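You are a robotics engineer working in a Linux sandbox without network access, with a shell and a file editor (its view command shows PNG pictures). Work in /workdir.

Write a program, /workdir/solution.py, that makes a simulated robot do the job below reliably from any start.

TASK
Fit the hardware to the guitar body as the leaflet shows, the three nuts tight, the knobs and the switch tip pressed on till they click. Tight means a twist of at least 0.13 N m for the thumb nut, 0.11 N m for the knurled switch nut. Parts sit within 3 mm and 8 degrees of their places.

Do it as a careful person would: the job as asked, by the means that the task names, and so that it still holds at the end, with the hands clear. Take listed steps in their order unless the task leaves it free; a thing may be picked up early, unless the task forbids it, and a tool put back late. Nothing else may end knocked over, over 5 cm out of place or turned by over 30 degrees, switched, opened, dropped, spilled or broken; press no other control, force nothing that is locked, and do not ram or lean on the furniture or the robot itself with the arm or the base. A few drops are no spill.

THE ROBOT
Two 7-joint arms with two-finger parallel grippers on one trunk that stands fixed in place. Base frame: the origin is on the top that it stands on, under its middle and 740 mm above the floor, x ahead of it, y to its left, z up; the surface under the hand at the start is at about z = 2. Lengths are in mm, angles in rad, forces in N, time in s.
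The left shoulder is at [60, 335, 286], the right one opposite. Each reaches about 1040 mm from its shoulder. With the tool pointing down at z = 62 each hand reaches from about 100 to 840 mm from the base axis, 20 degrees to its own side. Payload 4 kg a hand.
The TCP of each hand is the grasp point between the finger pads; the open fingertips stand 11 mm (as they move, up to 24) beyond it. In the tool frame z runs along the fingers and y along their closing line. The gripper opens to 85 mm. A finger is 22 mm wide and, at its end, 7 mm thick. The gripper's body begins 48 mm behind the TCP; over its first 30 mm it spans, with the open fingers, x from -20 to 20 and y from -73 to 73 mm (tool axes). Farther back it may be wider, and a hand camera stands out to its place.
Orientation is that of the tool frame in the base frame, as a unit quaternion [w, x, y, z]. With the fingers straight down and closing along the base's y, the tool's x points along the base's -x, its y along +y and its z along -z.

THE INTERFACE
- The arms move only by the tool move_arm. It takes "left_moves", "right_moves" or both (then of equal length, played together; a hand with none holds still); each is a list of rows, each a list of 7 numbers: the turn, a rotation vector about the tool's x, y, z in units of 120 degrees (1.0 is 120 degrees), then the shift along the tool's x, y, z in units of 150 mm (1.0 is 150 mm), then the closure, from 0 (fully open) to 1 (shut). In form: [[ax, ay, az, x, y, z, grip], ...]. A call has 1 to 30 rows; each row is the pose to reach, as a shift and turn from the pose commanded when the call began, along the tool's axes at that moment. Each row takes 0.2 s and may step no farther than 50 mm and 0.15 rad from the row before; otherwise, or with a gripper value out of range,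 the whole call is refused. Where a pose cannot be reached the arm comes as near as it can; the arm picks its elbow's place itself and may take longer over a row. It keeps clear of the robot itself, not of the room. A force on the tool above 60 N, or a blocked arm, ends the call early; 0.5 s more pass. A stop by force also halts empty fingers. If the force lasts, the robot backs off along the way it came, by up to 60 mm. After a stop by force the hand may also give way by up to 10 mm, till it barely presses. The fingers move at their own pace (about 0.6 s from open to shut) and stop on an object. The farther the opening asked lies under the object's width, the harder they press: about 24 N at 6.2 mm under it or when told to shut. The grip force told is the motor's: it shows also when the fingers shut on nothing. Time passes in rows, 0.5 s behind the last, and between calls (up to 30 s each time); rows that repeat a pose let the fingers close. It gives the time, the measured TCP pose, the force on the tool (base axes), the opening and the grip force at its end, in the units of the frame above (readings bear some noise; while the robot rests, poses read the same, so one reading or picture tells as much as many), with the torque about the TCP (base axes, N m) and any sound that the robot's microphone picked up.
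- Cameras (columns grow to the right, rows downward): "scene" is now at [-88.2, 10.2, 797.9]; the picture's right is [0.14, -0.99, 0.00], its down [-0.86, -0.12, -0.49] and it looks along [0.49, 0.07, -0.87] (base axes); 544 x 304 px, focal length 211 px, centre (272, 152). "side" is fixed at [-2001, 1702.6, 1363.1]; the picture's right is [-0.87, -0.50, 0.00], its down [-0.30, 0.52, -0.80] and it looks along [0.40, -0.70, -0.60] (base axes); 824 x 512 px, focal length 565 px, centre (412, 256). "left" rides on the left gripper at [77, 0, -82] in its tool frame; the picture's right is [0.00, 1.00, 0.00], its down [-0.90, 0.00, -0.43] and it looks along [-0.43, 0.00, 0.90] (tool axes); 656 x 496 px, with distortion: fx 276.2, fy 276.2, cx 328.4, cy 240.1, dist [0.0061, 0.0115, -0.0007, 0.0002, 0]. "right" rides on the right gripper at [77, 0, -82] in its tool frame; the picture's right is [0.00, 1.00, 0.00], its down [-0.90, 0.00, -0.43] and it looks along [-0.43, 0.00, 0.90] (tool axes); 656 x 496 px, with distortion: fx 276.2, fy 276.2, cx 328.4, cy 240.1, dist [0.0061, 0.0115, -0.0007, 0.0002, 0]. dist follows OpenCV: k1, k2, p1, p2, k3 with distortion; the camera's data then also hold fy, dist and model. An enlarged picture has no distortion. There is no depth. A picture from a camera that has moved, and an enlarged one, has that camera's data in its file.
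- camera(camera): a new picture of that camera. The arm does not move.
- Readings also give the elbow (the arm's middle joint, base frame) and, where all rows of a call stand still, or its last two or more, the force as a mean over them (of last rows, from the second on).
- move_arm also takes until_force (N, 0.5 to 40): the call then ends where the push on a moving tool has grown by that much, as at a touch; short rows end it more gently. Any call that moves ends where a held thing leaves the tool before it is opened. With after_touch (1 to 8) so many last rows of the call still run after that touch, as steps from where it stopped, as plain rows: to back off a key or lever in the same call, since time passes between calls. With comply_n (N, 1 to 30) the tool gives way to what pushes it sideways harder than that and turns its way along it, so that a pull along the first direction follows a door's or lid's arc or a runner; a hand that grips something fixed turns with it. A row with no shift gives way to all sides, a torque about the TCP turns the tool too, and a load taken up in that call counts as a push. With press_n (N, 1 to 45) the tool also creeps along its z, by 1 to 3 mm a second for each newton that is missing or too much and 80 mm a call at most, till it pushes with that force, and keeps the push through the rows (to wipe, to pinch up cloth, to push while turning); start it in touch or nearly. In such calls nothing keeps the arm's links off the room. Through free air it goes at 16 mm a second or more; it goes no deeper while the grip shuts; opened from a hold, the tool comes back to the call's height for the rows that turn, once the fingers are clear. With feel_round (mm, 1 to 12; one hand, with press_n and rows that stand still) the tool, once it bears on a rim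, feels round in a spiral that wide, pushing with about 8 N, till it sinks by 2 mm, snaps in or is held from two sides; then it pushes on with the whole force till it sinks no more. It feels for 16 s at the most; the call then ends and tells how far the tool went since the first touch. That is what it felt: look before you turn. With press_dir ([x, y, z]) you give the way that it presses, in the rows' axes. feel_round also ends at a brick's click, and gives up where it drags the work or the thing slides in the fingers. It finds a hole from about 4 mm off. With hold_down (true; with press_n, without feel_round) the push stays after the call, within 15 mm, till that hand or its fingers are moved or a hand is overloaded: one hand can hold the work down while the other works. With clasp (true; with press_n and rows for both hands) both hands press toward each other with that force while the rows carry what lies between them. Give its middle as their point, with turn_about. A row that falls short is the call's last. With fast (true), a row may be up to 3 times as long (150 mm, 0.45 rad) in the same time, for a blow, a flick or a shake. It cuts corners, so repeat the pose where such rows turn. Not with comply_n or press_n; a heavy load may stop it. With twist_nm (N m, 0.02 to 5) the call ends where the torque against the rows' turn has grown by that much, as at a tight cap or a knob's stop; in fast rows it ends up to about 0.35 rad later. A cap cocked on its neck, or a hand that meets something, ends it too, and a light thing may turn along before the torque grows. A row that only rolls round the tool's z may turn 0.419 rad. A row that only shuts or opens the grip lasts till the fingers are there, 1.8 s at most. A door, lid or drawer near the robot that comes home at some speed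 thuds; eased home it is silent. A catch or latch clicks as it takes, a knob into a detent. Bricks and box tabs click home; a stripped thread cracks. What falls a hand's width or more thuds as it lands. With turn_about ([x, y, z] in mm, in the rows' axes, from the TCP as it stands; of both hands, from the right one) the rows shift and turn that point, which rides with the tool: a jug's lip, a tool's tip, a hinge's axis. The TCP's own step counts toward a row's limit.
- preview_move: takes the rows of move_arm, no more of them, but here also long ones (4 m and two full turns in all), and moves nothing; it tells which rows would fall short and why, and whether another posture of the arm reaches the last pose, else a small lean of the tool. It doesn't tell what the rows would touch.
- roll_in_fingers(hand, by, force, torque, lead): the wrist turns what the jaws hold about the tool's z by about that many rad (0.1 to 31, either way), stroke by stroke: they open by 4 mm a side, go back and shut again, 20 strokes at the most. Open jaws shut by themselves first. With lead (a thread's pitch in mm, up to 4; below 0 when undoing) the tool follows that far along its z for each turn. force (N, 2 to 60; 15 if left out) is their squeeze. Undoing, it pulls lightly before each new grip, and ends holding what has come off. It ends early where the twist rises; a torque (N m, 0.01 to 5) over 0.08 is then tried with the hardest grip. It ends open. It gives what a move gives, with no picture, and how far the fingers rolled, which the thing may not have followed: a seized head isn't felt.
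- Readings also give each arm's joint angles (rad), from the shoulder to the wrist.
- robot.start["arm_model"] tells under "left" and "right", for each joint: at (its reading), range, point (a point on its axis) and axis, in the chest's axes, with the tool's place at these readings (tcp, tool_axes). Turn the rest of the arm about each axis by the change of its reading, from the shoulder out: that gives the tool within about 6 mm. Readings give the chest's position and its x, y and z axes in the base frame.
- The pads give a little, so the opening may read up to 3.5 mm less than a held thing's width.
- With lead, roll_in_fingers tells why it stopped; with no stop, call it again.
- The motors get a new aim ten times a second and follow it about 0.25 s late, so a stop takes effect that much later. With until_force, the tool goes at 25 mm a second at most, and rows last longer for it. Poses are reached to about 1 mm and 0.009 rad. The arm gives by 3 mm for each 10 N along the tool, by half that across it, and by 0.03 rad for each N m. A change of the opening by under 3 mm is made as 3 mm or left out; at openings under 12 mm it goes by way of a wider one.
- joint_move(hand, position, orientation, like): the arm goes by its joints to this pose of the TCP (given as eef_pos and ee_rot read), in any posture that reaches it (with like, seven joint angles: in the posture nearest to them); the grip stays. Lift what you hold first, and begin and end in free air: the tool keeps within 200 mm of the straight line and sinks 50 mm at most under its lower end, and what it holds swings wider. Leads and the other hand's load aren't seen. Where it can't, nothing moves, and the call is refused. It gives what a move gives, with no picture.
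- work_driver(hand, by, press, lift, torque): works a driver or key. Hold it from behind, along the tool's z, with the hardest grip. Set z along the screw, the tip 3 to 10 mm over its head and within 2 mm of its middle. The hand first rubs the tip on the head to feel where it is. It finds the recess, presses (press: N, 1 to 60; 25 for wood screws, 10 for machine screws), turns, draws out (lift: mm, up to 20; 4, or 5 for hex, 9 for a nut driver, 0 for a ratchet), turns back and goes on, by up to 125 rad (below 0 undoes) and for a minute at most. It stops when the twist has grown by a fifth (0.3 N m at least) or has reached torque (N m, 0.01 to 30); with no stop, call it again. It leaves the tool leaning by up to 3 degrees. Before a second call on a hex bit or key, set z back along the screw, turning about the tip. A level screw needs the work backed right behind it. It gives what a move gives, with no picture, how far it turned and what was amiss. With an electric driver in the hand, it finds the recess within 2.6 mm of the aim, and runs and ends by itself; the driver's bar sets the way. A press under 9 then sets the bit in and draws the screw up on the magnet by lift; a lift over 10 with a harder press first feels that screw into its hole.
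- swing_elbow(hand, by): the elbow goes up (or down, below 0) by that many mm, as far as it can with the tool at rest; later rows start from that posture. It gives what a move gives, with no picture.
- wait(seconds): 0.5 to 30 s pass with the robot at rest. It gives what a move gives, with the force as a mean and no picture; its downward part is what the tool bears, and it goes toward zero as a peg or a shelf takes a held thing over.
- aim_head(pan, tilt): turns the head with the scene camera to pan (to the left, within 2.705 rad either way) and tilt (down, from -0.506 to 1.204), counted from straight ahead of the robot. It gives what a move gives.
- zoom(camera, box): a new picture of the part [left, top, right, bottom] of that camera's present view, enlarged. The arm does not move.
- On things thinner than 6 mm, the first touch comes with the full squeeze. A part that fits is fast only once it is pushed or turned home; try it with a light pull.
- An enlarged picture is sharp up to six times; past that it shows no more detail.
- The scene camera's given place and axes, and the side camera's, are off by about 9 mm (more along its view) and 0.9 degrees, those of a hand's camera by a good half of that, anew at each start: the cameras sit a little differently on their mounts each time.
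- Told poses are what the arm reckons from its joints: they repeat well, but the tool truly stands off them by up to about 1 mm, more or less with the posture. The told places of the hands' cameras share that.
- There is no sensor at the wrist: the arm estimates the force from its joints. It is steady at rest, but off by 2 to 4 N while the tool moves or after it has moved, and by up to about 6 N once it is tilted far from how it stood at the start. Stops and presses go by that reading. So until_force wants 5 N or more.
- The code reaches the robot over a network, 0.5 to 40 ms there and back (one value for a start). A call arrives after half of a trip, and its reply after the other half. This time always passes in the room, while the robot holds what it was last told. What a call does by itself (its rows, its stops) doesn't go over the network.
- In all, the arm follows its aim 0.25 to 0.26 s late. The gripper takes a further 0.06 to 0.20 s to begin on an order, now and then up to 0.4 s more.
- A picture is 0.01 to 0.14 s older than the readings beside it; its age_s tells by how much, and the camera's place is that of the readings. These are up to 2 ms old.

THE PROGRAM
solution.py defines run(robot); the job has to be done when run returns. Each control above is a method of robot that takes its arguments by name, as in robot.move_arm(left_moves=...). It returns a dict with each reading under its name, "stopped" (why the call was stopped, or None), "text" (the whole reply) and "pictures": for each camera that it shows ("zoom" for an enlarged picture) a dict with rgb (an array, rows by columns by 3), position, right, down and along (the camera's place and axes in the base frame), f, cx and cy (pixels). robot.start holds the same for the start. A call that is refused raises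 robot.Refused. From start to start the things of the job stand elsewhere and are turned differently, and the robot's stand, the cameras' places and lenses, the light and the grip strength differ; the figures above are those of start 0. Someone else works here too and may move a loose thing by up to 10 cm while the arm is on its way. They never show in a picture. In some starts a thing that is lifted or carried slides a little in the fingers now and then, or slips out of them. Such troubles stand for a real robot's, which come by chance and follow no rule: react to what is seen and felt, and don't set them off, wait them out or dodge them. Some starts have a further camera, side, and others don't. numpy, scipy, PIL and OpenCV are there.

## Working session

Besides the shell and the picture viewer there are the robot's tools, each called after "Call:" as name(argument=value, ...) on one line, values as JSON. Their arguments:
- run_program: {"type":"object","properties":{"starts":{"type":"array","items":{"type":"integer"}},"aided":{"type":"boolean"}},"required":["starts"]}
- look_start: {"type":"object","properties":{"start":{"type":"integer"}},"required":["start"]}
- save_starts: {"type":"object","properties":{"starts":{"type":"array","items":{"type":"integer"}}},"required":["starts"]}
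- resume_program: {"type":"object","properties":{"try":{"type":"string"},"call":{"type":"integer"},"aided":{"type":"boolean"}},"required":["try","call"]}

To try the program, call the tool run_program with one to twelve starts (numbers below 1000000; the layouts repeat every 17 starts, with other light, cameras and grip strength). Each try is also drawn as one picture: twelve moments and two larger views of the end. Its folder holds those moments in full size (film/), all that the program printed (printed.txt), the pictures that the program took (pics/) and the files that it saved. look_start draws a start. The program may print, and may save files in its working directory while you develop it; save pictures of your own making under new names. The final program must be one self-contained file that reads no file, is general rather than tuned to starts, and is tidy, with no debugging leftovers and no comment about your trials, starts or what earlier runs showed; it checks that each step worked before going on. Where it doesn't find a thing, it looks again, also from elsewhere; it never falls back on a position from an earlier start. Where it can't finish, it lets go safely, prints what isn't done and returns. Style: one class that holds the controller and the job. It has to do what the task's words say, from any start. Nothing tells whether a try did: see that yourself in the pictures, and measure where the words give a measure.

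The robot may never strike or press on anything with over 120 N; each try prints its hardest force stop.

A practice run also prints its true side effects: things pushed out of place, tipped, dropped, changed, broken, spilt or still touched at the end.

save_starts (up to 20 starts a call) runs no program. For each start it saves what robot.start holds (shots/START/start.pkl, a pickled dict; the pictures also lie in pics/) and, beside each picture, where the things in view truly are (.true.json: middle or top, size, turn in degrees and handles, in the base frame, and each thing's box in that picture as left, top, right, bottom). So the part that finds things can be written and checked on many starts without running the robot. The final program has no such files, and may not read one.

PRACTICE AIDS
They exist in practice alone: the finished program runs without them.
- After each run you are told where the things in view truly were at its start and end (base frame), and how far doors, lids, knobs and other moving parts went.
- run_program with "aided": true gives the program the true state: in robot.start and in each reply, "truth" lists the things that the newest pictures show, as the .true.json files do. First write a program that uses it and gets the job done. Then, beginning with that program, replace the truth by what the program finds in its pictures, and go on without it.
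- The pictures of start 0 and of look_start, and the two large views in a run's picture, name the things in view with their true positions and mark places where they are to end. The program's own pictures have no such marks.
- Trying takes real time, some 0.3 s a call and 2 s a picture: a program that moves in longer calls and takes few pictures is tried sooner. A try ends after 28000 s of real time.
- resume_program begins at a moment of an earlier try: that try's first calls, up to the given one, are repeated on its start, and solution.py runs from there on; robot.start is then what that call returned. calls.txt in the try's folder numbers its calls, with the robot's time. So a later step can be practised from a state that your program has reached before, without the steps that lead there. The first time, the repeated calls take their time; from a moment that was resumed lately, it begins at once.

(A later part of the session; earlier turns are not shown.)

```bash
cd /workdir/dev; cat build.sh; wc -l src/*.py; cat src/80_job.py
```

```text
#!/bin/bash
# usage: build.sh [extra dev files]
cd /workdir/dev; cat src/*.py > fitter.py; cat fitter.py "$@" > ../solution.py; mkdir -p /tmp/b; cd /tmp/b; cp /workdir/solution.py .; python3 -c "import solution"
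    66 src/10_head.py
   114 src/20_util.py
   105 src/24_shapes.py
   174 src/26_parts.py
   146 src/28_edges.py
   129 src/29a_colours.py
   163 src/29b_pose.py
    31 src/30_init.py
   250 src/40_arm.py
    98 src/50_views.py
   204 src/60_bench.py
   140 src/70_plans.py
   292 src/80_job.py
  1912 total
    # -------------------------------------------------------------- handling

    def drag(self, part):
        """Draws a hemmed-in part into the open: between the fingers, by its window, or under the fingertips."""
        self.forget(part)
        skin, middle = carry(part.pose, part.kind.skin), carry(part.pose, part.kind.middle)
        shift = self.opening_for(skin)
        if part.kind.round or part.kind is PICKUP_RING:
            opening, slip = (np.hypot(*part.kind.size[1:]) + 6, 0) if part.kind.round else (0, 12 * unit(shift))
            height = self.tight[cells(skin)].min() + part.kind.size[2] / 12
            hand, pose = self.touching([*middle[:2], height], opening, shift, slack=5)
            self.travel(hand, shifted(pose, 35 * UP), opening)
            self.line(hand, pose, step=2.5, rest=1, until_force=TOUCH_FORCE)
            self.set_fingers(hand, 0)
            self.line(hand, shifted(self.aim[hand], shift + slip + UP), step=4, rest=1, until_force=LIFTING_FORCE)
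        else:
            crest = skin[skin[:, 2] > skin[:, 2].max() - 1]
            crest = crest[np.linalg.norm(crest - crest.mean(0), axis=1).argmin()]
            opening, (hand, pose) = 0, self.touching(crest, 0, shift)
            self.travel(hand, shifted(pose, 35 * UP), opening)
            self.line(hand, shifted(pose, -1.5 * UP), step=2.5, until_force=5.0)
            start = self.aim[hand]
            self.bear_down(hand, TOUCH_FORCE, [start] * 4 + self.steps([start, shifted(start, shift)], 2.5))
        self.let_go(hand, opening)
        if not self.recover(middle + shift, part.kind):
            raise RuntimeError("it did not come along")

    def pick(self, plan):
        """Takes a loose part, once a last look has shown that it is still there."""
        hand, part, kind = plan.hand, plan.part, plan.part.kind
        out, grip = way_out(plan.pose), np.linalg.inv(part.pose) @ plan.pose
        hover, opening = shifted(plan.pose, (kind.size[2] + 28) * out), plan.width + 2 * plan.gap
        self.travel(hand, hover, FULL_OPENING if self.clearance(hover[None], FULL_OPENING, 4)[0] > 0 else opening)
        view = self.look(hand, carry(part.pose, kind.middle), kind.radius + 12)
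        spread = [2, 2, 0.4, 0.01, 0.01, 1e-3 if kind.round else 0.03]
        seen = refit([view], kind, part.pose, spread, [2.5, 1.5, 0.8, 0.4])
        if seen.share < PERHAPS:
            self.forget(part)
            raise RuntimeError("it is no longer where it was")
        goal = seen.pose @ grip
        self.line(hand, shifted(goal, (kind.size[2] + 12) * out), opening, rest=3)
        if not self.line(hand, goal, step=4, rest=1, until_force=TOUCH_FORCE):
            if (self.aim[hand][:3, 3] - goal[:3, 3]) @ out > 2.5:
                self.line(hand, shifted(self.aim[hand], 45 * out))
                self.forget(part)
                self.doubted.append(carry(part.pose, kind.middle))
                raise RuntimeError("the fingers met something on the way to it")
            self.line(hand, shifted(self.aim[hand], 0.7 * out))
        grip = np.linalg.inv(seen.pose) @ self.aim[hand]
        self.set_fingers(hand, 0)
        self.forget(part)
        if not -4.5 < self.opening(hand) - plan.width < 1.5:
            self.let_go(hand, opening)
            self.doubted.append(carry(part.pose, kind.middle))
            raise RuntimeError("the fingers did not close on it as they should")
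        self.held[hand] = SimpleNamespace(kind=kind, grip=grip, width=plan.width, down=-goal[2, :3], fits=plan.direct)
        if not self.line(hand, shifted(self.aim[hand], 14 * UP), step=4, until_force=LIFTING_FORCE):
            self.let_go(hand, opening)
            raise RuntimeError("it does not come free")
        self.last_seen = None
        self.line(hand, shifted(self.aim[hand], 36 * unit(out + UP)), step=10)

    def let_go(self, hand, opening):
        """Opens the fingers and draws them back."""
        self.held[hand] = None
        self.set_fingers(hand, opening)
        self.line(hand, shifted(self.aim[hand], 40 * way_out(self.aim[hand])), step=8, rest=3)

    def recover(self, point, kind):
        """Measures a part that was let go near a point; if it isn't there, it will be sought round about."""
        self.last_seen = point
        part = self.examine(point, kind, 20)
        if part:
            self.last_seen = None
        return part

    def check_grip(self, hand):
        """Measures how the part lies between the pads."""
        part = self.held[hand]
        kind, pose = part.kind, np.linalg.inv(part.grip)
        view = self.look(hand, carry(self.reading(hand) @ pose, kind.middle), kind.radius + 12)
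        view.eye = self.mount[hand]
        seen = find_in_fingers(view, kind, pose, np.array([part.down, -view.tool[2, :3]]))
        if seen.share < PERHAPS:
            part.fits = False
            raise RuntimeError("it does not lie in the fingers as it should")
        part.grip = np.linalg.inv(seen.pose)

    def set_down(self, hand, step):
        """Sets the held part down on a free spot, as nearly upright as its grip allows, and measures it there."""
        part = self.held[hand]
        cost, goal = self.resting(hand, step, part.width, part.grip, self.free_spots(part.kind))
        if not np.isfinite(cost):
            raise RuntimeError("there is no spot to set it down on")
        self.travel(hand, shifted(goal, 25 * UP))
        self.line(hand, shifted(goal, -(0.5 + 1.5 * abs(goal[2, 1])) * UP), step=2.5, rest=2, until_force=TOUCH_FORCE)
        point = carry(self.aim[hand] @ np.linalg.inv(part.grip), part.kind.middle)
        self.detours += 1
        if abs(goal[2, 1]) > 0.3:
            # The lower finger is drawn out level from under the part, while the upper one nudges it over.
            self.held[hand] = None
            self.set_fingers(hand, part.width + 4)
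            self.line(hand, shifted(self.aim[hand], 3 * UP - 44 * goal[2, 1] * goal[:3, 1] * [1, 1, 0]), step=2)
        self.let_go(hand, part.width + 2 * RELEASE_GAP + 4)
        self.recover(point, part.kind)

    def locate_place(self, hand, step):
        """The body's pose as this hand sees it at the place of a step."""
        centre, radius = step.home[:3, 3] * [1, 1, 0], step.kind.radius + 3
        for again in (False, True):
            views = self.stereo(carry(self.body, centre + 8 * UP), radius + 14, [hand])
            edges = body_edges(self.done, centre, radius)
            body = fit(views, self.body, edges, centre, [1.5, 1.5, 0.7, 1e-4, 1e-4, 1e-4 if step.kind.round else 0.004],
                       [2, 1.2, 0.7, 0.4, 0.3])
            if np.divide(*edge_support(views, body, edges)) > (0.25 if again else 0.4):
                return body
            self.track_body(hand)
        return self.body

    def upright_grip(self, hand, step):
        """The grip to reckon with: a nut is taken to be in line with the tool if it nearly is."""
        part = self.held[hand]
        pose = np.linalg.inv(part.grip)
        if step.twist and angle_between(pose[:3, 2], -UP) < 0.1:
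            middle = carry(pose, part.kind.middle)
            pose = frame(turn(swing(pose[:3, 2], -UP)), middle) @ shifted(pose, -middle)
        return np.linalg.inv(pose)

    def seat_of(self, hand, step, body):
        """The tool's pose with the held part home, and how far above it the fingers have to stay."""
        grip = self.upright_grip(hand, step)
        cost, spin, lift = self.fitting(hand, step, self.held[hand].width, grip[None], slack=1.5)
        if not np.isfinite(cost[0]):
            self.held[hand].fits = False
            raise RuntimeError("it cannot be fitted from this grip")
        return body @ step.home @ spin[0] @ grip, lift[0]

    def insert(self, hand, step):
        """Sets the held part on its place; all but a nut is let go there."""
        body = self.locate_place(hand, step)
        self.travel(hand, shifted(self.seat_of(hand, step, body)[0], (step.depth + 20) * UP))
        self.check_grip(hand)
        seat, lift = self.seat_of(hand, step, body)
        self.travel(hand, shifted(seat, (step.depth + 12) * UP))
        self.clicked = False
        self.line(hand, shifted(seat, (lift - 0.5) * UP), step=2, rest=2, until_force=TOUCH_FORCE)
        if self.aim[hand][2, 3] - seat[2, 3] > max(step.depth - 3, lift + 1.5):
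            self.bear_down(hand, SEATING_FORCE, [self.aim[hand]] * 6, feel_round=3)
        self.placed = SimpleNamespace(hand=hand, home=body @ step.home, seat=seat, rise=0.0, tries=0, fast=True,
                                      opening=self.held[hand].width + 2 * RELEASE_GAP)
        if not step.twist:
            self.let_go(hand, self.placed.opening)

    def bear_down(self, hand, force, poses, **options):
        """Runs through the poses while pushing straight down with a force, then eases off."""
        if self.play(hand, poses, press_n=force, press_dir=(-self.aim[hand][2, :3]).tolist(), **options):
            pose = self.reading(hand)
            self.aim[hand] = shifted(pose, -ARM_GIVE * force * UP)
            self.line(hand, pose)

    def screw_down(self, step, placed):
        """Rolls a nut down its thread till it is tight; fingers that have let it go first come round it again."""
        hand = placed.hand
        if not self.held[hand]:
            self.travel(hand, shifted(placed.seat, (step.depth + 25) * UP), placed.opening)
            self.line(hand, shifted(placed.seat, placed.rise * UP), step=2, rest=2, until_force=TOUCH_FORCE)
        self.held[hand] = None
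        for _ in range(5):
            self.state = self.robot.roll_in_fingers(hand=hand, by=25.0, force=15.0, torque=step.twist,
                                                    lead=THREAD_PITCH)
            if self.state["stopped"]:
                break
        placed.fast = "rose to the torque" in (self.state["stopped"] or "")
        self.aim[hand] = self.reading(hand)
        self.let_go(hand, placed.opening)

    def press_home(self, step, placed):
        """Presses on the top of a part with the shut fingertips, to make it click."""
        hand, seat = self.touching(carry(placed.home, step.kind.size[2] * UP))
        self.travel(hand, shifted(seat, (step.depth + 14) * UP), 0)
        self.line(hand, shifted(seat, -16 * UP), step=1.5, until_force=CLICK_FORCE + 4 * placed.tries)
        self.line(hand, shifted(seat, 45 * UP), step=10, rest=3)
        placed.hand, placed.fast = hand, self.clicked

    def inspect(self, step, placed):
        """The sighting of a part that stands in line with its place, if it does; else it is a loose part again."""
        kind, home = step.kind, placed.home

        def in_line(part):
            miss = np.linalg.inv(placed.home) @ part.pose
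            return (part.kind is kind and part.share > PROBABLY and np.hypot(*miss[:2, 3]) < 2 and miss[2, 2] > 0.995
                    and (kind.round or abs(miss[0, 1]) < 0.08))

        views = self.stereo(carry(home, kind.middle), kind.radius + 14, [placed.hand])
        seen = likeliest([refit(views, kind, shifted(home, rise * UP), [1, 1, 3, 0.05, 0.05, 0.02], [2, 1.2, 0.7, 0.4])
                          for rise in np.arange(0, step.depth + 3, 3)])
        if not in_line(seen):
            seen = self.recover(home[:3, 3], kind)
        if seen and not in_line(seen):
            self.track_body(placed.hand)
            placed.home = self.body @ step.home
            placed.seat = placed.home @ np.linalg.inv(home) @ placed.seat
        return seen if seen and in_line(seen) else None

    # --------------------------------------------------------------- the job

    def fetch(self, step):
        """Brings a loose part one move nearer to its place."""
        if not any(self.held.values()):
            if self.setbacks >= self.survey_due:
                self.survey_due = self.setbacks + PATIENCE
                self.find_bench()
            plan = self.plan(step)
            if not plan:
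                return self.drag(max(self.loose_parts(step.kind), key=lambda part: part.share))
            self.pick(plan)
        hand = next(hand for hand in HANDS if self.held[hand])
        return self.insert(hand, step) if self.held[hand].fits else self.set_down(hand, step)

    def attempt(self, step):
        """Goes on with a step from the state that it is in; tells whether the part is fitted now."""
        if not self.placed:
            self.fetch(step)
        placed = self.placed
        if not placed:
            return False
        if step.twist:
            self.screw_down(step, placed)
        elif step.clicks:
            self.press_home(step, placed)
        seen, self.placed = self.inspect(step, placed), None
        if not seen:
            raise RuntimeError("it does not sit on its place")
        placed.rise, placed.tries = seen.pose[2, 3] - placed.home[2, 3], placed.tries + 1
        self.loose = [part for part in self.loose if part is not seen]
        if abs(placed.rise) < 2.2 and (placed.fast or placed.tries == 3):
            self.unsure += [] if placed.fast else [step.kind.name]
            return True
        if (step.twist or step.clicks) and placed.tries < 3:
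            self.placed = placed
        else:
            self.note(seen)
        raise RuntimeError("it is not home yet")

    def persist(self, name, action):
        """Repeats an action till it tells that it is done; tells whether that came about."""
        self.setbacks, self.detours, self.survey_due = 0, 0, PATIENCE
        self.doubted, self.unreached = [], {hand: [] for hand in HANDS}
        deadline = self.state["t"] + STEP_TIME
        for _ in range(ATTEMPTS):
            if self.state["t"] > deadline:
                break
            try:
                if action():
                    return True
            except (RuntimeError, self.robot.Refused) as trouble:
                print(f"{name}: {trouble}")
                self.setbacks += 1
        return False

    def prepare(self):
        for hand in HANDS:
            if self.mount[hand] is CAMERA_MOUNT:
                self.calibrate(hand)
        self.find_bench()
        return True

    def withdraw(self):
        """Sets down what a hand still holds, and takes both hands away from the work."""
        for hand in sorted(HANDS, key=lambda hand: not self.held[hand]):
            if self.held[hand]:
                self.set_down(hand, STEPS[len(self.done)])
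        for hand in HANDS:
            self.park(hand)
        return True

    def run(self):
        if self.persist("the bench", self.prepare):
            for step in STEPS:
                if not self.persist(step.kind.name, lambda: self.attempt(step)):
                    break
                self.done.append(step)
                self.draw_heights()
        self.persist("the hands", self.withdraw)
        undone = [step.kind.name for step in STEPS[len(self.done):]]
        print("Not fitted: " + ", ".join(undone) if undone else "All parts are fitted.")
        if self.unsure:
            print("In place, but not known to be tight or to have clicked: " + ", ".join(self.unsure))


def run(robot):
    GuitarFitter(robot).run()
```

```bash
cd /workdir/dev; cat src/10_head.py src/26_parts.py src/40_arm.py
```

```text
"""Fits the hardware to the guitar body in the order of the leaflet.

Every part is found by its colour, measured by fitting its outline to
close-ups from the hand cameras, stood upright if need be, measured again in
the fingers, and set on its place. Lengths are in mm, angles in rad; poses are
4 x 4 matrices in the base frame.
"""
from contextlib import suppress
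from itertools import product
from types import SimpleNamespace

import cv2
import numpy as np
from scipy import ndimage
from scipy.spatial import ConvexHull, cKDTree
from scipy.spatial.transform import Rotation

cv2.setNumThreads(1)

HANDS = ("left", "right")
UP = np.array([0.0, 0.0, 1.0])

# The arm, the gripper and the nominal place of the camera on it.
UPPER_ARM, FOREARM, WRIST_TO_TCP = 421.0, 314.0, 309.5
REACH, STEEPEST_ARM, PARKING_BEARING = (258.0, 715.0), 1.45, 1.25
FULL_OPENING = 85.0
PAD_HALF_WIDTH, PAD_LENGTH, PAD_THICKNESS, RUBBER = 11.0, 37.5, 6.6, 1.55
TOOL_DOWN = np.diag([1.0, -1.0, -1.0])
CAMERA_MOUNT = np.array([[0.0, -0.90226, -0.43119, 77.0],
                         [1.0, 0.0, 0.0, 0.0],
                         [0.0, -0.43119, 0.90226, -81.5],
                         [0.0, 0.0, 0.0, 1.0]])
PAD_BOXES = ([108, 200, 548, 496], [120, 260, 310, 404], [346, 260, 536, 404], [230, 255, 426, 403])
HEAD_POLE = np.array([-20.0, 0.0, 0.0])

# The maps of the bench: their lower corner, their extent, and the cell of the colour maps.
MAP_CORNER, MAP_EXTENT, MAP_CELL = np.array([-300, -1400]), (1300, 2800), 2
MAP_SHAPE = (MAP_EXTENT[0] // MAP_CELL, MAP_EXTENT[1] // MAP_CELL)

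# Distances along a line of sight at which it is tested, and the contrast per pixel of a faint edge.
SIGHT_STEPS = np.array([0.5, 1.2, 2.2, 3.6, 5.5, 8, 11, 15, 19, 24])
FAINT_EDGE = 0.018

# The colours that parts have, and the three tones and the warmth of wood in neutral light.
PART_COLOURS, PLAIN_WOOD = ("dark", "pale", "gold"), (0.1, 0.25, 0.33, 0.15)

# The shares of a part's edges that pictures must bear out for it to be perhaps, probably and surely there.
PERHAPS, PROBABLY, SURELY = 0.35, 0.45, 0.53

# Travel: the longest steps of a route in polar terms, and the height kept over things.
ROUTE_STEP, ROUTE_ROOM = np.array([0.06, 38.0, 38.0, 0.09, 0.09, 0.12]), 20.0

# The lines of sight, in the tool frame, that clear the fingers.
SIGHT_LINES = np.array([[toward, aside, 1.0] for toward in (-0.03, -0.22, -0.42) for aside in (-0.3, 0.0, 0.3)])

# Handling: the room kept under the fingers, their gaps beside a part (with what each costs), and the forces used.
FINGER_ROOM, HAND_ROOM = 0.6, 6.0
GRIP_GAPS, RELEASE_GAP = ((6.0, 0.0), (3.2, 1.2), (1.8, 3.0)), 3.5
TOUCH_FORCE, SEATING_FORCE, LIFTING_FORCE, CLICK_FORCE = 8.0, 10.0, 14.0, 32.0
ARM_GIVE = 0.3
THREAD_PITCH = 1.0

# How often and for how many seconds a step is attempted, and after how many setbacks the bench is surveyed again.
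ATTEMPTS, STEP_TIME, PATIENCE = 20, 1800, 6


def faces(axis, width, low, high, shunned=np.zeros((0, 3)), sink=0.0):
    """Every way to grip a pair of faces that lie a width apart along an axis.

    Low and high are the corners of the patch midway between the faces that the pads should cover;
    the shunned points stand out from the faces, and the pads must keep off them.
    Sink is how far the fingers may be sent into the floor; below zero, it is room that they need over it.
    The grips are poses of the tool in the part's frame, each with a cost for how poorly it holds.
    """
    closing, low, high = np.eye(3)[axis], np.array(low, float), np.array(high, float)
    patch = grid(*(np.linspace(start, end, 9 if end > start else 1) for start, end in zip(low, high)))
    span, tip = np.min((high - low)[high > low]), fingertip(width)
    along = -UP if axis < 2 else np.eye(3)[0]
    sign, angle, aside, depth = grid([1] if axis < 2 else [1, -1], np.radians(np.arange(-180, 180, 10)),
                                     [0, -4, 4, -7.5, 7.5, -9.5, 9.5],
                                     np.arange(-7, 14.1, 1.0 if span < 10 else 1.5)).T
    axes = turn(angle[:, None] * closing) @ np.stack(
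        np.broadcast_arrays(sign[:, None] * np.cross(closing, along), sign[:, None] * closing, along), -1)
    origins = (low + high) / 2 - aside[:, None] * axes[:, :, 0] - (tip - depth)[:, None] * axes[:, :, 2]
    x, _, z = np.moveaxis((patch - origins[:, None]) @ axes, -1, 0)
    share = np.minimum(ramp(PAD_HALF_WIDTH - np.abs(x), 1.5, 2.5), ramp(tip - z, -0.5, 1.5)).mean(1)
    cost = 2 * (1 - share) + 0.7 * np.maximum(0, min(6, span) - share * span) + 0.06 * np.abs(aside)
    cost += 0.04 * np.abs(depth - span / 2 - 1.5) + (axis != 1) * 0.05 * abs(low[1] + high[1])
    x, _, z = np.moveaxis((shunned - origins[:, None]) @ axes, -1, 0)
    keep = (share * span >= min(2.8, 0.8 * span)) & ((np.abs(x) > PAD_HALF_WIDTH + 1) | (z > tip + 1)).all(1)
    return SimpleNamespace(width=width, grips=frame(axes, origins)[keep], cost=cost[keep], sink=sink)


def pinch(width):
    """Grips with the corners of the pads on the floor; they catch a thin disc that level pads would ride over."""
    angles = np.radians([[-40], [-30], [-20], [20], [30], [40]])
    corners = np.sign(angles) * [1 - PAD_HALF_WIDTH, 0, 0] + fingertip(width) * UP
    grips = frame(TOOL_DOWN @ turn(angles * [0, 1, 0]), -1.5 * UP) @ frame(origin=-corners)
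    return SimpleNamespace(width=width, grips=grips, cost=np.full(len(grips), 2.0), sink=3.0)


def kind(name, colour, count, size, lathes, marks=(), *, holds, lean, reversible=False):
    """A kind of part. Its frame lies in the middle of its underside, with y along its long side.

    Holds are the faces by which it is gripped; lean is the angle from which it still settles upright.
    A reversible part has two faces that are alike.
    """
    solid = shape(lathes, marks, spacing=0.9 + max(size) / 80)
    cell = 1.0 if max(size) < 40 else 2.0
    axes = [np.linspace(low + 0.15, low + side - 0.15, int(side / cell) + 1)
            for low, side in zip((-size[0] / 2, -size[1] / 2, 0), size)]
    cloud = grid(*axes)
    filled = inside(solid, cloud, 0).reshape([len(axis) for axis in axes])
    skin = cloud[(filled & ~ndimage.binary_erosion(filled)).ravel()]
    is_round = size[0] == size[1]
    spins = frame(headings(24 if is_round else 2))
    return SimpleNamespace(name=name, colour=colour, count=count, size=np.array(size, float), solid=solid, skin=skin,
                           hull=skin[ConvexHull(skin).vertices], cell=cell, round=is_round, spins=spins,
                           middle=size[2] / 2 * UP, radius=max(size) / 2, holds=holds, lean=lean,
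                           reversible=reversible, sketches={})


def girth(width, low, high, sink=0.0):
    return faces(1, width, (0, 0, low), (0, 0, high), sink=sink)


def ends(height, radius):
    return faces(2, height, (-radius, -radius, height / 2), (radius, radius, height / 2))


def flanks(width, height):
    return faces(0, width, (0, -8, 0), (0, 8, height))


def bar(width, height, top, half_top):
    """The holds of a long part: across its flanks or from top to bottom, in the middle or toward an end."""
    return [hold for y in (0, -26, 26) for hold in (
        faces(0, width, (0, y - 8, 0), (0, y + 8, height)),
        faces(2, top, (-half_top, y - 8, top / 2), (half_top, y + 8, top / 2)))]


STRINGS = np.arange(6) - 2.5
KNOB = [lathe([(3.2, 12), (3.2, 1), (4.2, 0), (10.9, 0), (10.9, 12.5), (10.5, 15.7), (7.2, 18)])]
KNOB_HOLDS = [girth(21.8, 0, 13), ends(18, 6)]
HUMBUCKER = kind("humbucker", "dark", 2, (38, 70, 26), [lathe([(1, 0), (1, 23.6)], (17.9, 33.9))],
                 [lathe([(2.5, 26)], at=at) for at in grid([-9.4, 9.4], 10 * STRINGS)],
                 holds=[flanks(38, 23.6), faces(1, 70, (-8, 0, 0), (8, 0, 23.6)), ends(26, 9)], lean=0.5)
PICKUP_RING = kind("pickup ring", "pale", 2, (47, 90, 8),
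                   [lathe([(3.1, 0), (3.1, 8)], (20.4, 41.9)), lathe([(0.2, 8), (0.2, 0)], (19.35, 35.35))],
                   holds=[flanks(47, 8), faces(0, 4, (21.5, -8, 0), (21.5, 8, 8)),
                          faces(1, 9.5, (-8, 40.2, 0), (8, 40.2, 8))], lean=0.5, reversible=True)
SWITCH_RING = kind("switch ring", "pale", 1, (34, 34, 2), [lathe([(6.7, 2), (6.7, 0), (17, 0), (17, 2)])],
                   holds=[girth(34, -2, 2, sink=-2.0), pinch(34)], lean=0.5, reversible=True)
POST = kind("bridge post", "pale", 2, (18, 18, 32),
            [lathe([(4, 0), (4, 16), (8.9, 16), (8.5, 21.6), (2, 21.6), (2, 31)])],
            holds=[girth(17.6, 16, 21.6), ends(32, 2)], lean=0.02)
TAILPIECE = kind("tailpiece", "pale", 1, (20, 102, 14),
                 [lathe([(7, 0), (7, 14)], (3, 44)), *(lathe([(3.4, 14), (3.4, 0)], at=(0, y)) for y in (-41, 41))],
                 [lathe([(0.1, 14.1)], (8, 0.65), (0, y)) for y in 10.4 * STRINGS],
                 holds=bar(20, 14, 14, 9), lean=0.76)
BRIDGE = kind("bridge", "pale", 1, (14, 88, 15),
              [lathe([(5, 0), (5, 11)], (2, 39)), *(lathe([(2.4, 11), (2.4, 0)], at=(0, y)) for y in (-37, 37)),
               *(lathe([(0.4, 11), (0.4, 15)], (1.6, 3.6), (0, y)) for y in 10.4 * STRINGS)],
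              holds=[*bar(14, 11, 15, 2),
                     faces(2, 11, (3.3, -8, 5.5), (7, 8, 5.5), grid([2], range(-30, 31, 2), [5.5]))], lean=0.76)
SWITCH_NUT = kind("knurled switch nut", "pale", 1, (19, 19, 8),
                  [lathe([(6.1, 7.8), (6.1, 0.8), (6.9, 0), (9.4, 0.3), (9.2, 7.5)])],
                  holds=[girth(18.6, 0, 7.8), ends(8, 8)], lean=0.65)
THUMB_NUT = kind("thumb nut", "gold", 2, (18, 18, 12),
                 [lathe([(3.2, 9), (3.2, 0.7), (3.9, 0), (8.9, 0), (8.9, 9), (8.1, 10.6), (5.6, 12)])],
                 holds=[girth(17.8, 0, 9), ends(12, 5)], lean=0.55)
SWITCH_TIP = kind("switch tip", "gold", 1, (12, 12, 17),
                  [lathe([(2.3, 10), (2.3, 0.8), (3.1, 0), (5.7, 0), (5.7, 11.9), (5.1, 15), (2.3, 17)])],
                  holds=[girth(11.4, 0, 12), ends(17, 2)], lean=0.15)
CREAM_KNOB = kind("cream tone knob", "pale", 2, (22, 22, 18), KNOB, holds=KNOB_HOLDS, lean=0.35)
BLACK_KNOB = kind("black volume knob", "dark", 2, (22, 22, 18), KNOB, holds=KNOB_HOLDS, lean=0.35)
KINDS = (HUMBUCKER, PICKUP_RING, TAILPIECE, BRIDGE, SWITCH_RING, CREAM_KNOB, BLACK_KNOB, POST, SWITCH_NUT,
         THUMB_NUT, SWITCH_TIP)

# The body. Its frame lies on its top, in the middle of the rear cavity, with x toward the neck.
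BODY_HEIGHT = 45.0
BODY_OUTLINE = np.array([
    (-190, 0), (-188, -42), (-179, -84), (-165, -117), (-140, -137), (-107, -149), (-80, -151), (-44, -144),
    (7, -120), (49, -109), (85, -115), (118, -122), (160, -119), (185, -105), (191, -90), (184, -75), (160, -65),
    (159, -47), (173, -31), (173, 31), (169, 45), (179, 67), (214, 79), (224, 97), (213, 117), (172, 127),
    (127, 126), (76, 115), (34, 122), (-11, 144), (-74, 154), (-110, 149), (-146, 127), (-171, 96), (-187, 54)])
BODY_OUTLINE = np.c_[BODY_OUTLINE, np.zeros(len(BODY_OUTLINE))]
CAVITIES, BUSHINGS, STUDS, SWITCH = [(0, 0), (98, 0)], [(-44, -37), (-44, 37)], [(-90, -41), (-90, 41)], [(136, 92)]
OUTER_POTS, INNER_POTS = [(-74, -130), (-140, -108)], [(-42, -92), (-102, -86)]
SOCKETS = [(solid, frame(origin=[x, y, 0])) for solid, spots in (
    (shape([], [lathe([(0.2, 0)], (19.4, 35.4))], 2.0), CAVITIES),
    (shape([], [lathe([(4.1, 0)]), lathe([(6.5, 0)])]), BUSHINGS),
    (shape([lathe([(2.95, 1), (2.95, 21)])]), STUDS),
    (shape([lathe([(6, 0), (6, 8.4), (2, 8.4), (2, 25.5)])]), SWITCH),
    (shape([lathe([(3, 2), (3, 13.5)])]), OUTER_POTS + INNER_POTS)) for x, y in spots]


def places(kind, spots, seat, entry, drop, twist=0.0, clicks=False):
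    """Places on the body, with the heights of a part's underside when it is home and when it first meets the place.

    Drop is how far above home the fingers may have to stop; twist is the torque that a nut is tightened with.
    """
    return [SimpleNamespace(kind=kind, home=frame(origin=[x, y, seat]), depth=entry - seat, drop=drop, twist=twist,
                            clicks=clicks) for x, y in spots]


STEPS = [*places(HUMBUCKER, CAVITIES, -14, 0, drop=6),
         *places(PICKUP_RING, CAVITIES, 0, 8, drop=2.5),
         *places(SWITCH_RING, SWITCH, 0, 9, drop=6),
         *places(POST, BUSHINGS, -13.6, 2, drop=7),
         *places(TAILPIECE, [(-90, 0)], 0, 22, drop=5),
         *places(BRIDGE, [(-44, 0)], 8, 18, drop=4),
         *places(SWITCH_NUT, SWITCH, 2, 9, drop=-1, twist=0.17),
         *places(THUMB_NUT, STUDS, 14, 22, drop=-1, twist=0.19),
         *places(SWITCH_TIP, SWITCH, 13.5, 26, drop=5, clicks=True),
         *places(CREAM_KNOB, OUTER_POTS, 2.5, 14.5, drop=4.5, clicks=True),
         *places(BLACK_KNOB, INNER_POTS, 2.5, 14.5, drop=4.5, clicks=True)]

# The boards, and the leaflet with its frame in the middle of its front foot and x toward the wall.
BOARD_SIZE = np.array([300, 144, 18])
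BOARD = shape([lathe([(1, 0), (1, BOARD_SIZE[2])], BOARD_SIZE[:2] / 2 - 1)], spacing=5)
BOARD_CORNERS = np.array([(1, 1, 0), (-1, 1, 0), (-1, -1, 0), (1, -1, 0)]) * (BOARD_SIZE / 2 + 0.5)
PEG_SHOULDER, PEG_HEIGHT = 25.5, 36.0
LEAFLET_HALF_WIDTH, LEAFLET_HALF_DEPTH, LEAFLET_HEIGHT = 210, 95, 265
WALL_DISTANCE, WORK_HALF_WIDTH, CLUTTER_HEIGHT = 190, 505, 115


def pad_edges(opening):
    """The edges of the finger pads that a hand's camera sees, in the tool frame."""
    half, tip = opening / 2 + 0.1, fingertip(opening)
    near, far, rear = PAD_HALF_WIDTH - 0.3, -PAD_HALF_WIDTH - 0.3, tip - PAD_LENGTH
    lines = np.array([[(near, half + PAD_THICKNESS, rear + 1), (near, half + PAD_THICKNESS, tip - 4)],
                      [(near, half + RUBBER, rear), (near, half + RUBBER, tip - 4)],
                      [(near, half + RUBBER, rear), (near, half + PAD_THICKNESS - 0.5, rear)],
                      [(far, half, rear), (far, half, tip - 5)],
                      [(far + 5, half, tip), (near - 5, half, tip)]])
    lines = np.vstack([lines, lines * [1, -1, 1]])
    return dashes(lines[:, 0], lines[:, 1], 1.0)


    # ------------------------------------------------------------------ arms

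    def reading(self, hand):
        """The pose of the tool, as last read."""
        w, x, y, z = self.state[hand + "_ee_rot"]
        rotation = Rotation.from_quat([x, y, z, w]).as_matrix()
        return frame(rotation, np.array(self.state[hand + "_eef_pos"]) + self.bias[hand])

    def opening(self, hand):
        return self.state[hand + "_grip_width"]

    def rows(self, hand, poses, turns=rotvec):
        """The argument by which the robot is told a series of poses."""
        steps = np.linalg.inv(self.aim[hand]) @ np.array(poses)
        rows = np.c_[turns(steps) / np.radians(120), steps[:, :3, 3] / 150, np.full(len(steps), self.closure[hand])]
        return {hand + "_moves": rows.tolist()}

    def intend(self, hand, opening):
        """Sets the opening that the next rows ask for, if one is given."""
        if opening is not None:
            self.closure[hand] = float(np.clip(1 - opening / FULL_OPENING, 0, 1))

    def play(self, hand, poses, opening=None, **options):
        """Runs the tool through the poses; tells whether nothing stopped it."""
        self.intend(hand, opening)
        for first in range(0, len(poses), 30):
            chunk = poses[first:first + 30]
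            self.state = self.robot.move_arm(**self.rows(hand, chunk), **options)
            self.aim[hand] = self.reading(hand) if self.state["stopped"] else chunk[-1]
            self.clicked |= "snap" in self.state.get("heard", "")
            self.check_hold(hand)
            if self.state["stopped"]:
                return False
        return True

    def check_hold(self, hand):
        part = self.held[hand]
        if part and self.opening(hand) < max(part.width - 5, 1):
            self.last_seen = self.reading(hand)[:3, 3]
            self.let_go(hand, part.width + 2 * RELEASE_GAP)
            raise RuntimeError("it slipped out of the fingers")

    def line(self, hand, goal, opening=None, step=20.0, rest=0, **options):
        """Moves the tool straight to a pose and lets it rest there for some rows."""
        poses = self.steps([self.aim[hand], goal], step) + [goal] * rest
        return self.play(hand, poses, opening, **options)

    def set_fingers(self, hand, opening):
        self.play(hand, [self.aim[hand]] * 2, opening)

    def settle(self, hand):
        """Lets the arm come to rest in free air, where its pose equals its aim."""
        self.state = self.robot.wait(seconds=1.2)
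        self.aim[hand] = self.reading(hand)

    @staticmethod
    def steps(corners, step, angle=0.13):
        """Poses along straight lines through the corners, short enough for rows."""
        poses = []
        for start, goal in zip(corners, corners[1:]):
            shift = goal[:3, 3] - start[:3, 3]
            spin = rotvec(goal[:3, :3] @ start[:3, :3].T)
            count = int(np.ceil(max(np.linalg.norm(shift) / step, np.linalg.norm(spin) / angle, 1e-3)))
            share = np.arange(1, count + 1)[:, None] / count
            poses += list(frame(turn(share * spin) @ start[:3, :3], start[:3, 3] + share * shift))
        return poses

    def wrist(self, hand, poses):
        """The wrist's place, counted from the shoulder."""
        return poses[..., :3, 3] - WRIST_TO_TCP * poses[..., :3, 2] - self.shoulder[hand]

    def posture(self, hand, poses):
        """With the elbow up: the wrist's distance from the shoulder, and the angle at which the upper arm rises."""
        wrist = self.wrist(hand, poses)
        span = np.linalg.norm(wrist, axis=-1)
        cosine = (UPPER_ARM ** 2 + span ** 2 - FOREARM ** 2) / (2 * UPPER_ARM * span)
        return span, np.arcsin(wrist[..., 2] / span) + np.arccos(np.clip(cosine, -1, 1))

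    def strain(self, hand, poses):
        """How awkward tool poses are for an arm, more so near any that it failed to reach; inf if out of reach."""
        wrist, (span, rise) = self.wrist(hand, poses), self.posture(hand, poses)
        outward = unit(wrist * [1, 1, 0])
        forearm = unit(wrist - UPPER_ARM * (np.cos(rise)[..., None] * outward + np.sin(rise)[..., None] * UP))
        side = np.cross(UP, outward)
        along, aside, under = (np.sum(poses[..., :3, 2] * axis, -1)
                               for axis in (forearm, side, np.cross(side, forearm)))
        bend = np.arccos(np.clip(along, -1, 1))
        twist = np.arctan(aside / np.where(np.abs(under) < 1e-6, 1e-6, under))
        hinge = np.cos(twist)[..., None] * side - np.sin(twist)[..., None] * np.cross(side, forearm)
        roll = np.abs(np.arctan2(np.sum(poses[..., :3, 0] * hinge, -1), -np.sum(poses[..., :3, 1] * hinge, -1)))
        bearing = np.abs(np.arctan2(wrist[..., 1], wrist[..., 0]))
        cost = (np.maximum(0, 330 - span) / 50) ** 2 + (np.maximum(0, span - 640) / 50) ** 2
        cost += 0.1 * roll + (np.maximum(0, roll - 2.2) / 0.5) ** 2 + (np.maximum(0, bend - 1.6) / 0.3) ** 2
        cost += twist ** 2 + (np.maximum(0, 0.4 - bend) / 0.25) ** 2 + (np.maximum(0, bearing - 1.5) / 0.4) ** 2
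        cost += (np.maximum(0, rise - 1.3) / 0.15) ** 2
        failures = sum((np.linalg.norm(wrist - self.wrist(hand, pose), axis=-1) < 90)
                       * (3 + 4 * (poses[..., :3, 0] @ pose[:3, 0] > 0.7)) for pose in self.unreached[hand][-8:])
        feasible = (span > REACH[0]) & (span < REACH[1]) & (rise < STEEPEST_ARM) & (bend < 1.95) & (roll < 3.0)
        return np.where(feasible & (bearing < 2.2) & (failures < 14), cost + failures, np.inf)

    def polar(self, hand, pose):
        """A pose as bearing and radius of the wrist, height of the TCP, lean and roll."""
        wrist = self.wrist(hand, pose)
        bearing = np.arctan2(wrist[1], wrist[0])
        axes = turn(-bearing * UP) @ pose[:3, :3]
        lean = swing(-UP, axes[:, 2])
        across = turn(-lean) @ axes[:, 0]
        return np.array([bearing, np.hypot(*wrist[:2]), pose[2, 3], *lean[:2], np.arctan2(across[1], across[0])])

    def from_polar(self, hand, polar):
        """The reverse of polar; the tool leans about its TCP where the wrist would be out of reach."""
        bearing, radius, height, *lean, roll = polar
        axes = turn(bearing * UP) @ turn([*lean, 0]) @ turn(roll * UP) @ TOOL_DOWN
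        outward = np.array([np.cos(bearing), np.sin(bearing), 0])
        place = self.shoulder[hand] + radius * outward + WRIST_TO_TCP * axes[:, 2]
        extra = np.array(sorted(np.arange(-0.6, 0.61, 0.02), key=abs))
        poses = frame(turn(extra[:, None] * np.cross(UP, outward)) @ axes, [*place[:2], height])
        span, rise = self.posture(hand, poses)
        return poses[np.argmin(np.abs(span - np.clip(span, REACH[0] - 4, REACH[1] + 4))
                               + 100 * np.maximum(0, rise - STEEPEST_ARM - 0.02))]

    def routes(self, hand, goal):
        """Ways to a pose, the shortest first: straight if it is near, else up, round the shoulder and down."""
        start, end = self.polar(hand, self.aim[hand]), self.polar(hand, goal)
        wound = self.state[hand + "_joint angles"][6] * (-1 if hand == "left" else 1)
        start[5] = wound + wrap(start[5] - wound)
        if np.abs((end - start) / [0.3, 120, 150, 0.3, 0.3, 1]).max() < 1:
            yield [goal]
        for radius, level in product((np.inf, 450), (0, 130, 170, 220, 280, 350)):
            corners = np.array([start, start, end, end])
            corners[1:3, 1:3] = np.clip(corners[1:3, 1:3], [0, level], [radius, np.inf])
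            yield [self.from_polar(hand, a + (b - a) * share) for a, b in zip(corners, corners[1:])
                   for share in np.linspace(0, 1, 1 + int(np.ceil(np.abs((b - a) / ROUTE_STEP).max())))[1:]] + [goal]

    def shortfall(self, hand, poses):
        """By how much a route fails to keep its distance from things; toward its ends it may come nearer."""
        path = np.array([self.aim[hand], *self.steps([self.aim[hand]] + poses, 10.0)])
        room = heights_over(self.wide, path, self.outline(hand, FULL_OPENING * (1 - self.closure[hand])))
        needed = ROUTE_ROOM
        for end in (0, -1):
            distance = np.linalg.norm(path[:, :3, 3] - path[end, :3, 3], axis=1, keepdims=True)
            needed = np.minimum(needed, np.minimum(room[end], max(room[end].min(), 0)) - 1 + 0.3 * distance)
        return (needed - room).max()

    def route(self, hand, goal):
        """Rows along the first way to a pose that is clear, or else along the clearest."""
        tried = []
        for corners in self.routes(hand, goal):
            poses = self.steps([self.aim[hand]] + corners, 40.0)
            tried.append((self.shortfall(hand, poses), poses))
            if tried[-1][0] <= 0:
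                break
        return min(tried, key=lambda pair: pair[0])[1]

    def passable(self, hand, poses):
        """Tells whether a route meets nothing, and asks the robot whether the arm can follow it."""
        some = poses[::-int(np.ceil(len(poses) / 30))][::-1]
        return (self.shortfall(hand, poses) < ROUTE_ROOM + 5
                and "fall short" not in self.robot.preview_move(**self.rows(hand, some, winding))["text"])

    def swivel(self, hand):
        """How far the elbow has wandered from its place above the forearm."""
        return abs(self.state[hand + "_joint angles"][2])

    def arrived(self, hand, goal):
        miss = np.linalg.inv(goal) @ self.reading(hand)
        return np.linalg.norm(miss[:3, 3]) < 3 and np.linalg.norm(rotvec(miss)) < 0.025

    def fly(self, hand, goal, opening=None):
        """Tries to take the tool through free air to a pose, with the other hand out of the way."""
        other = HANDS[1 - HANDS.index(hand)]
        if not self.parked[other]:
            self.park(other)
        self.intend(hand, opening)
        poses = self.route(hand, goal)
        if (self.swivel(hand) > 1 and len(poses) > 6 and not self.held[hand]) or not self.passable(hand, poses):
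            self.unwind(hand, np.clip(self.polar(hand, goal)[0], -PARKING_BEARING, PARKING_BEARING))
            self.parked[hand], poses = False, self.route(hand, goal)
            if not self.passable(hand, poses):
                self.unreached[hand].append(goal)
                return False
        self.parked[hand] = False
        for _ in range(2):
            self.follow(hand, poses + [goal] * 4)
            if self.arrived(hand, goal):
                return True
            self.settle(hand)
            poses = self.route(hand, goal)
        self.unreached[hand].append(goal)
        return False

    def follow(self, hand, poses):
        if not self.play(hand, poses):
            self.bumps.append(carry(self.aim[hand], finger_points(self.opening(hand), 0)))
            self.line(hand, shifted(self.aim[hand], 40 * UP))
            self.draw_heights()
            raise RuntimeError("the hand met something on its way")

    def travel(self, hand, goal, opening=None):
        if not self.fly(hand, goal, opening):
            raise RuntimeError("the arm cannot get there")

    def unwind(self, hand, bearing):
        """Takes the hand high up at a bearing from its shoulder, and the arm into its plain posture."""
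        pose = self.from_polar(hand, [bearing, 460, 340, 0, 0, 0])
        self.follow(hand, self.route(hand, pose) + [pose] * 3)
        if self.swivel(hand) > 0.35 or not self.arrived(hand, pose):
            x, y, z, w = Rotation.from_matrix(pose[:3, :3]).as_quat()
            with suppress(self.robot.Refused):
                self.robot.joint_move(hand=hand, position=pose[:3, 3].tolist(), orientation=[w, x, y, z],
                                      like=[-bearing if hand == "left" else bearing, 0.38, 0, 1.25, 0, 1.5, 0])
            self.settle(hand)
            self.check_hold(hand)

    def park(self, hand):
        """Takes a hand out to its own side, clear of the other one."""
        self.unwind(hand, PARKING_BEARING if hand == "left" else -PARKING_BEARING)
        self.parked[hand] = True

    # ------------------------------------------------------------- obstacles

    def draw_heights(self, without=None):
        """Draws the height maps of all things but one: a tight one for the fingers, a wide one for the rest."""
        heights = np.kron(self.clutter.astype(np.float32), np.ones((MAP_CELL, MAP_CELL), np.float32))
        for centre in (*self.shoulder.values(), HEAD_POLE):
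            cv2.circle(heights, tuple(int(index) for index in cells(centre)[::-1]), 60, 330, -1)
        for board in self.boards:
            top = area(carry(board, BOARD_CORNERS))
            heights[top] = np.maximum(heights[top], BOARD_SIZE[2])
        things = [carry(part.pose, part.kind.skin) for part in self.loose if part is not without] + self.bumps
        if self.body is not None:
            heights[area(carry(self.body, BODY_OUTLINE * 1.01))] = self.body[2, 3]
            things += [carry(self.body @ step.home, step.kind.skin) for step in self.done]
            things += [carry(self.body @ place, solid.rims[0]) for solid, place in SOCKETS]
        for points in things:
            np.maximum.at(heights, cells(points), points[:, 2].astype(np.float32))
        self.tight, self.wide = (cv2.dilate(heights, np.ones((side, side), np.uint8)) for side in (3, 17))

    def clearance(self, poses, width, gap):
        """By how much the hand could sink from these poses, its fingers a gap from a part of that width."""
        return np.minimum(height_over(self.tight, poses, finger_points(width, gap)) - FINGER_ROOM,
                          height_over(self.wide, poses, hand_points(width + 2 * gap)) - HAND_ROOM)

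    def outline(self, hand, opening):
        """Points in the tool frame on the hand with what it holds, or else on the empty hand at an opening."""
        part = self.held[hand]
        opening = part.width if part else opening
        between = within(part.grip, part.kind.skin[::12]) if part else finger_points(min(opening, 20), 0)
        return np.vstack([finger_points(opening, 0), hand_points(opening), between])
```

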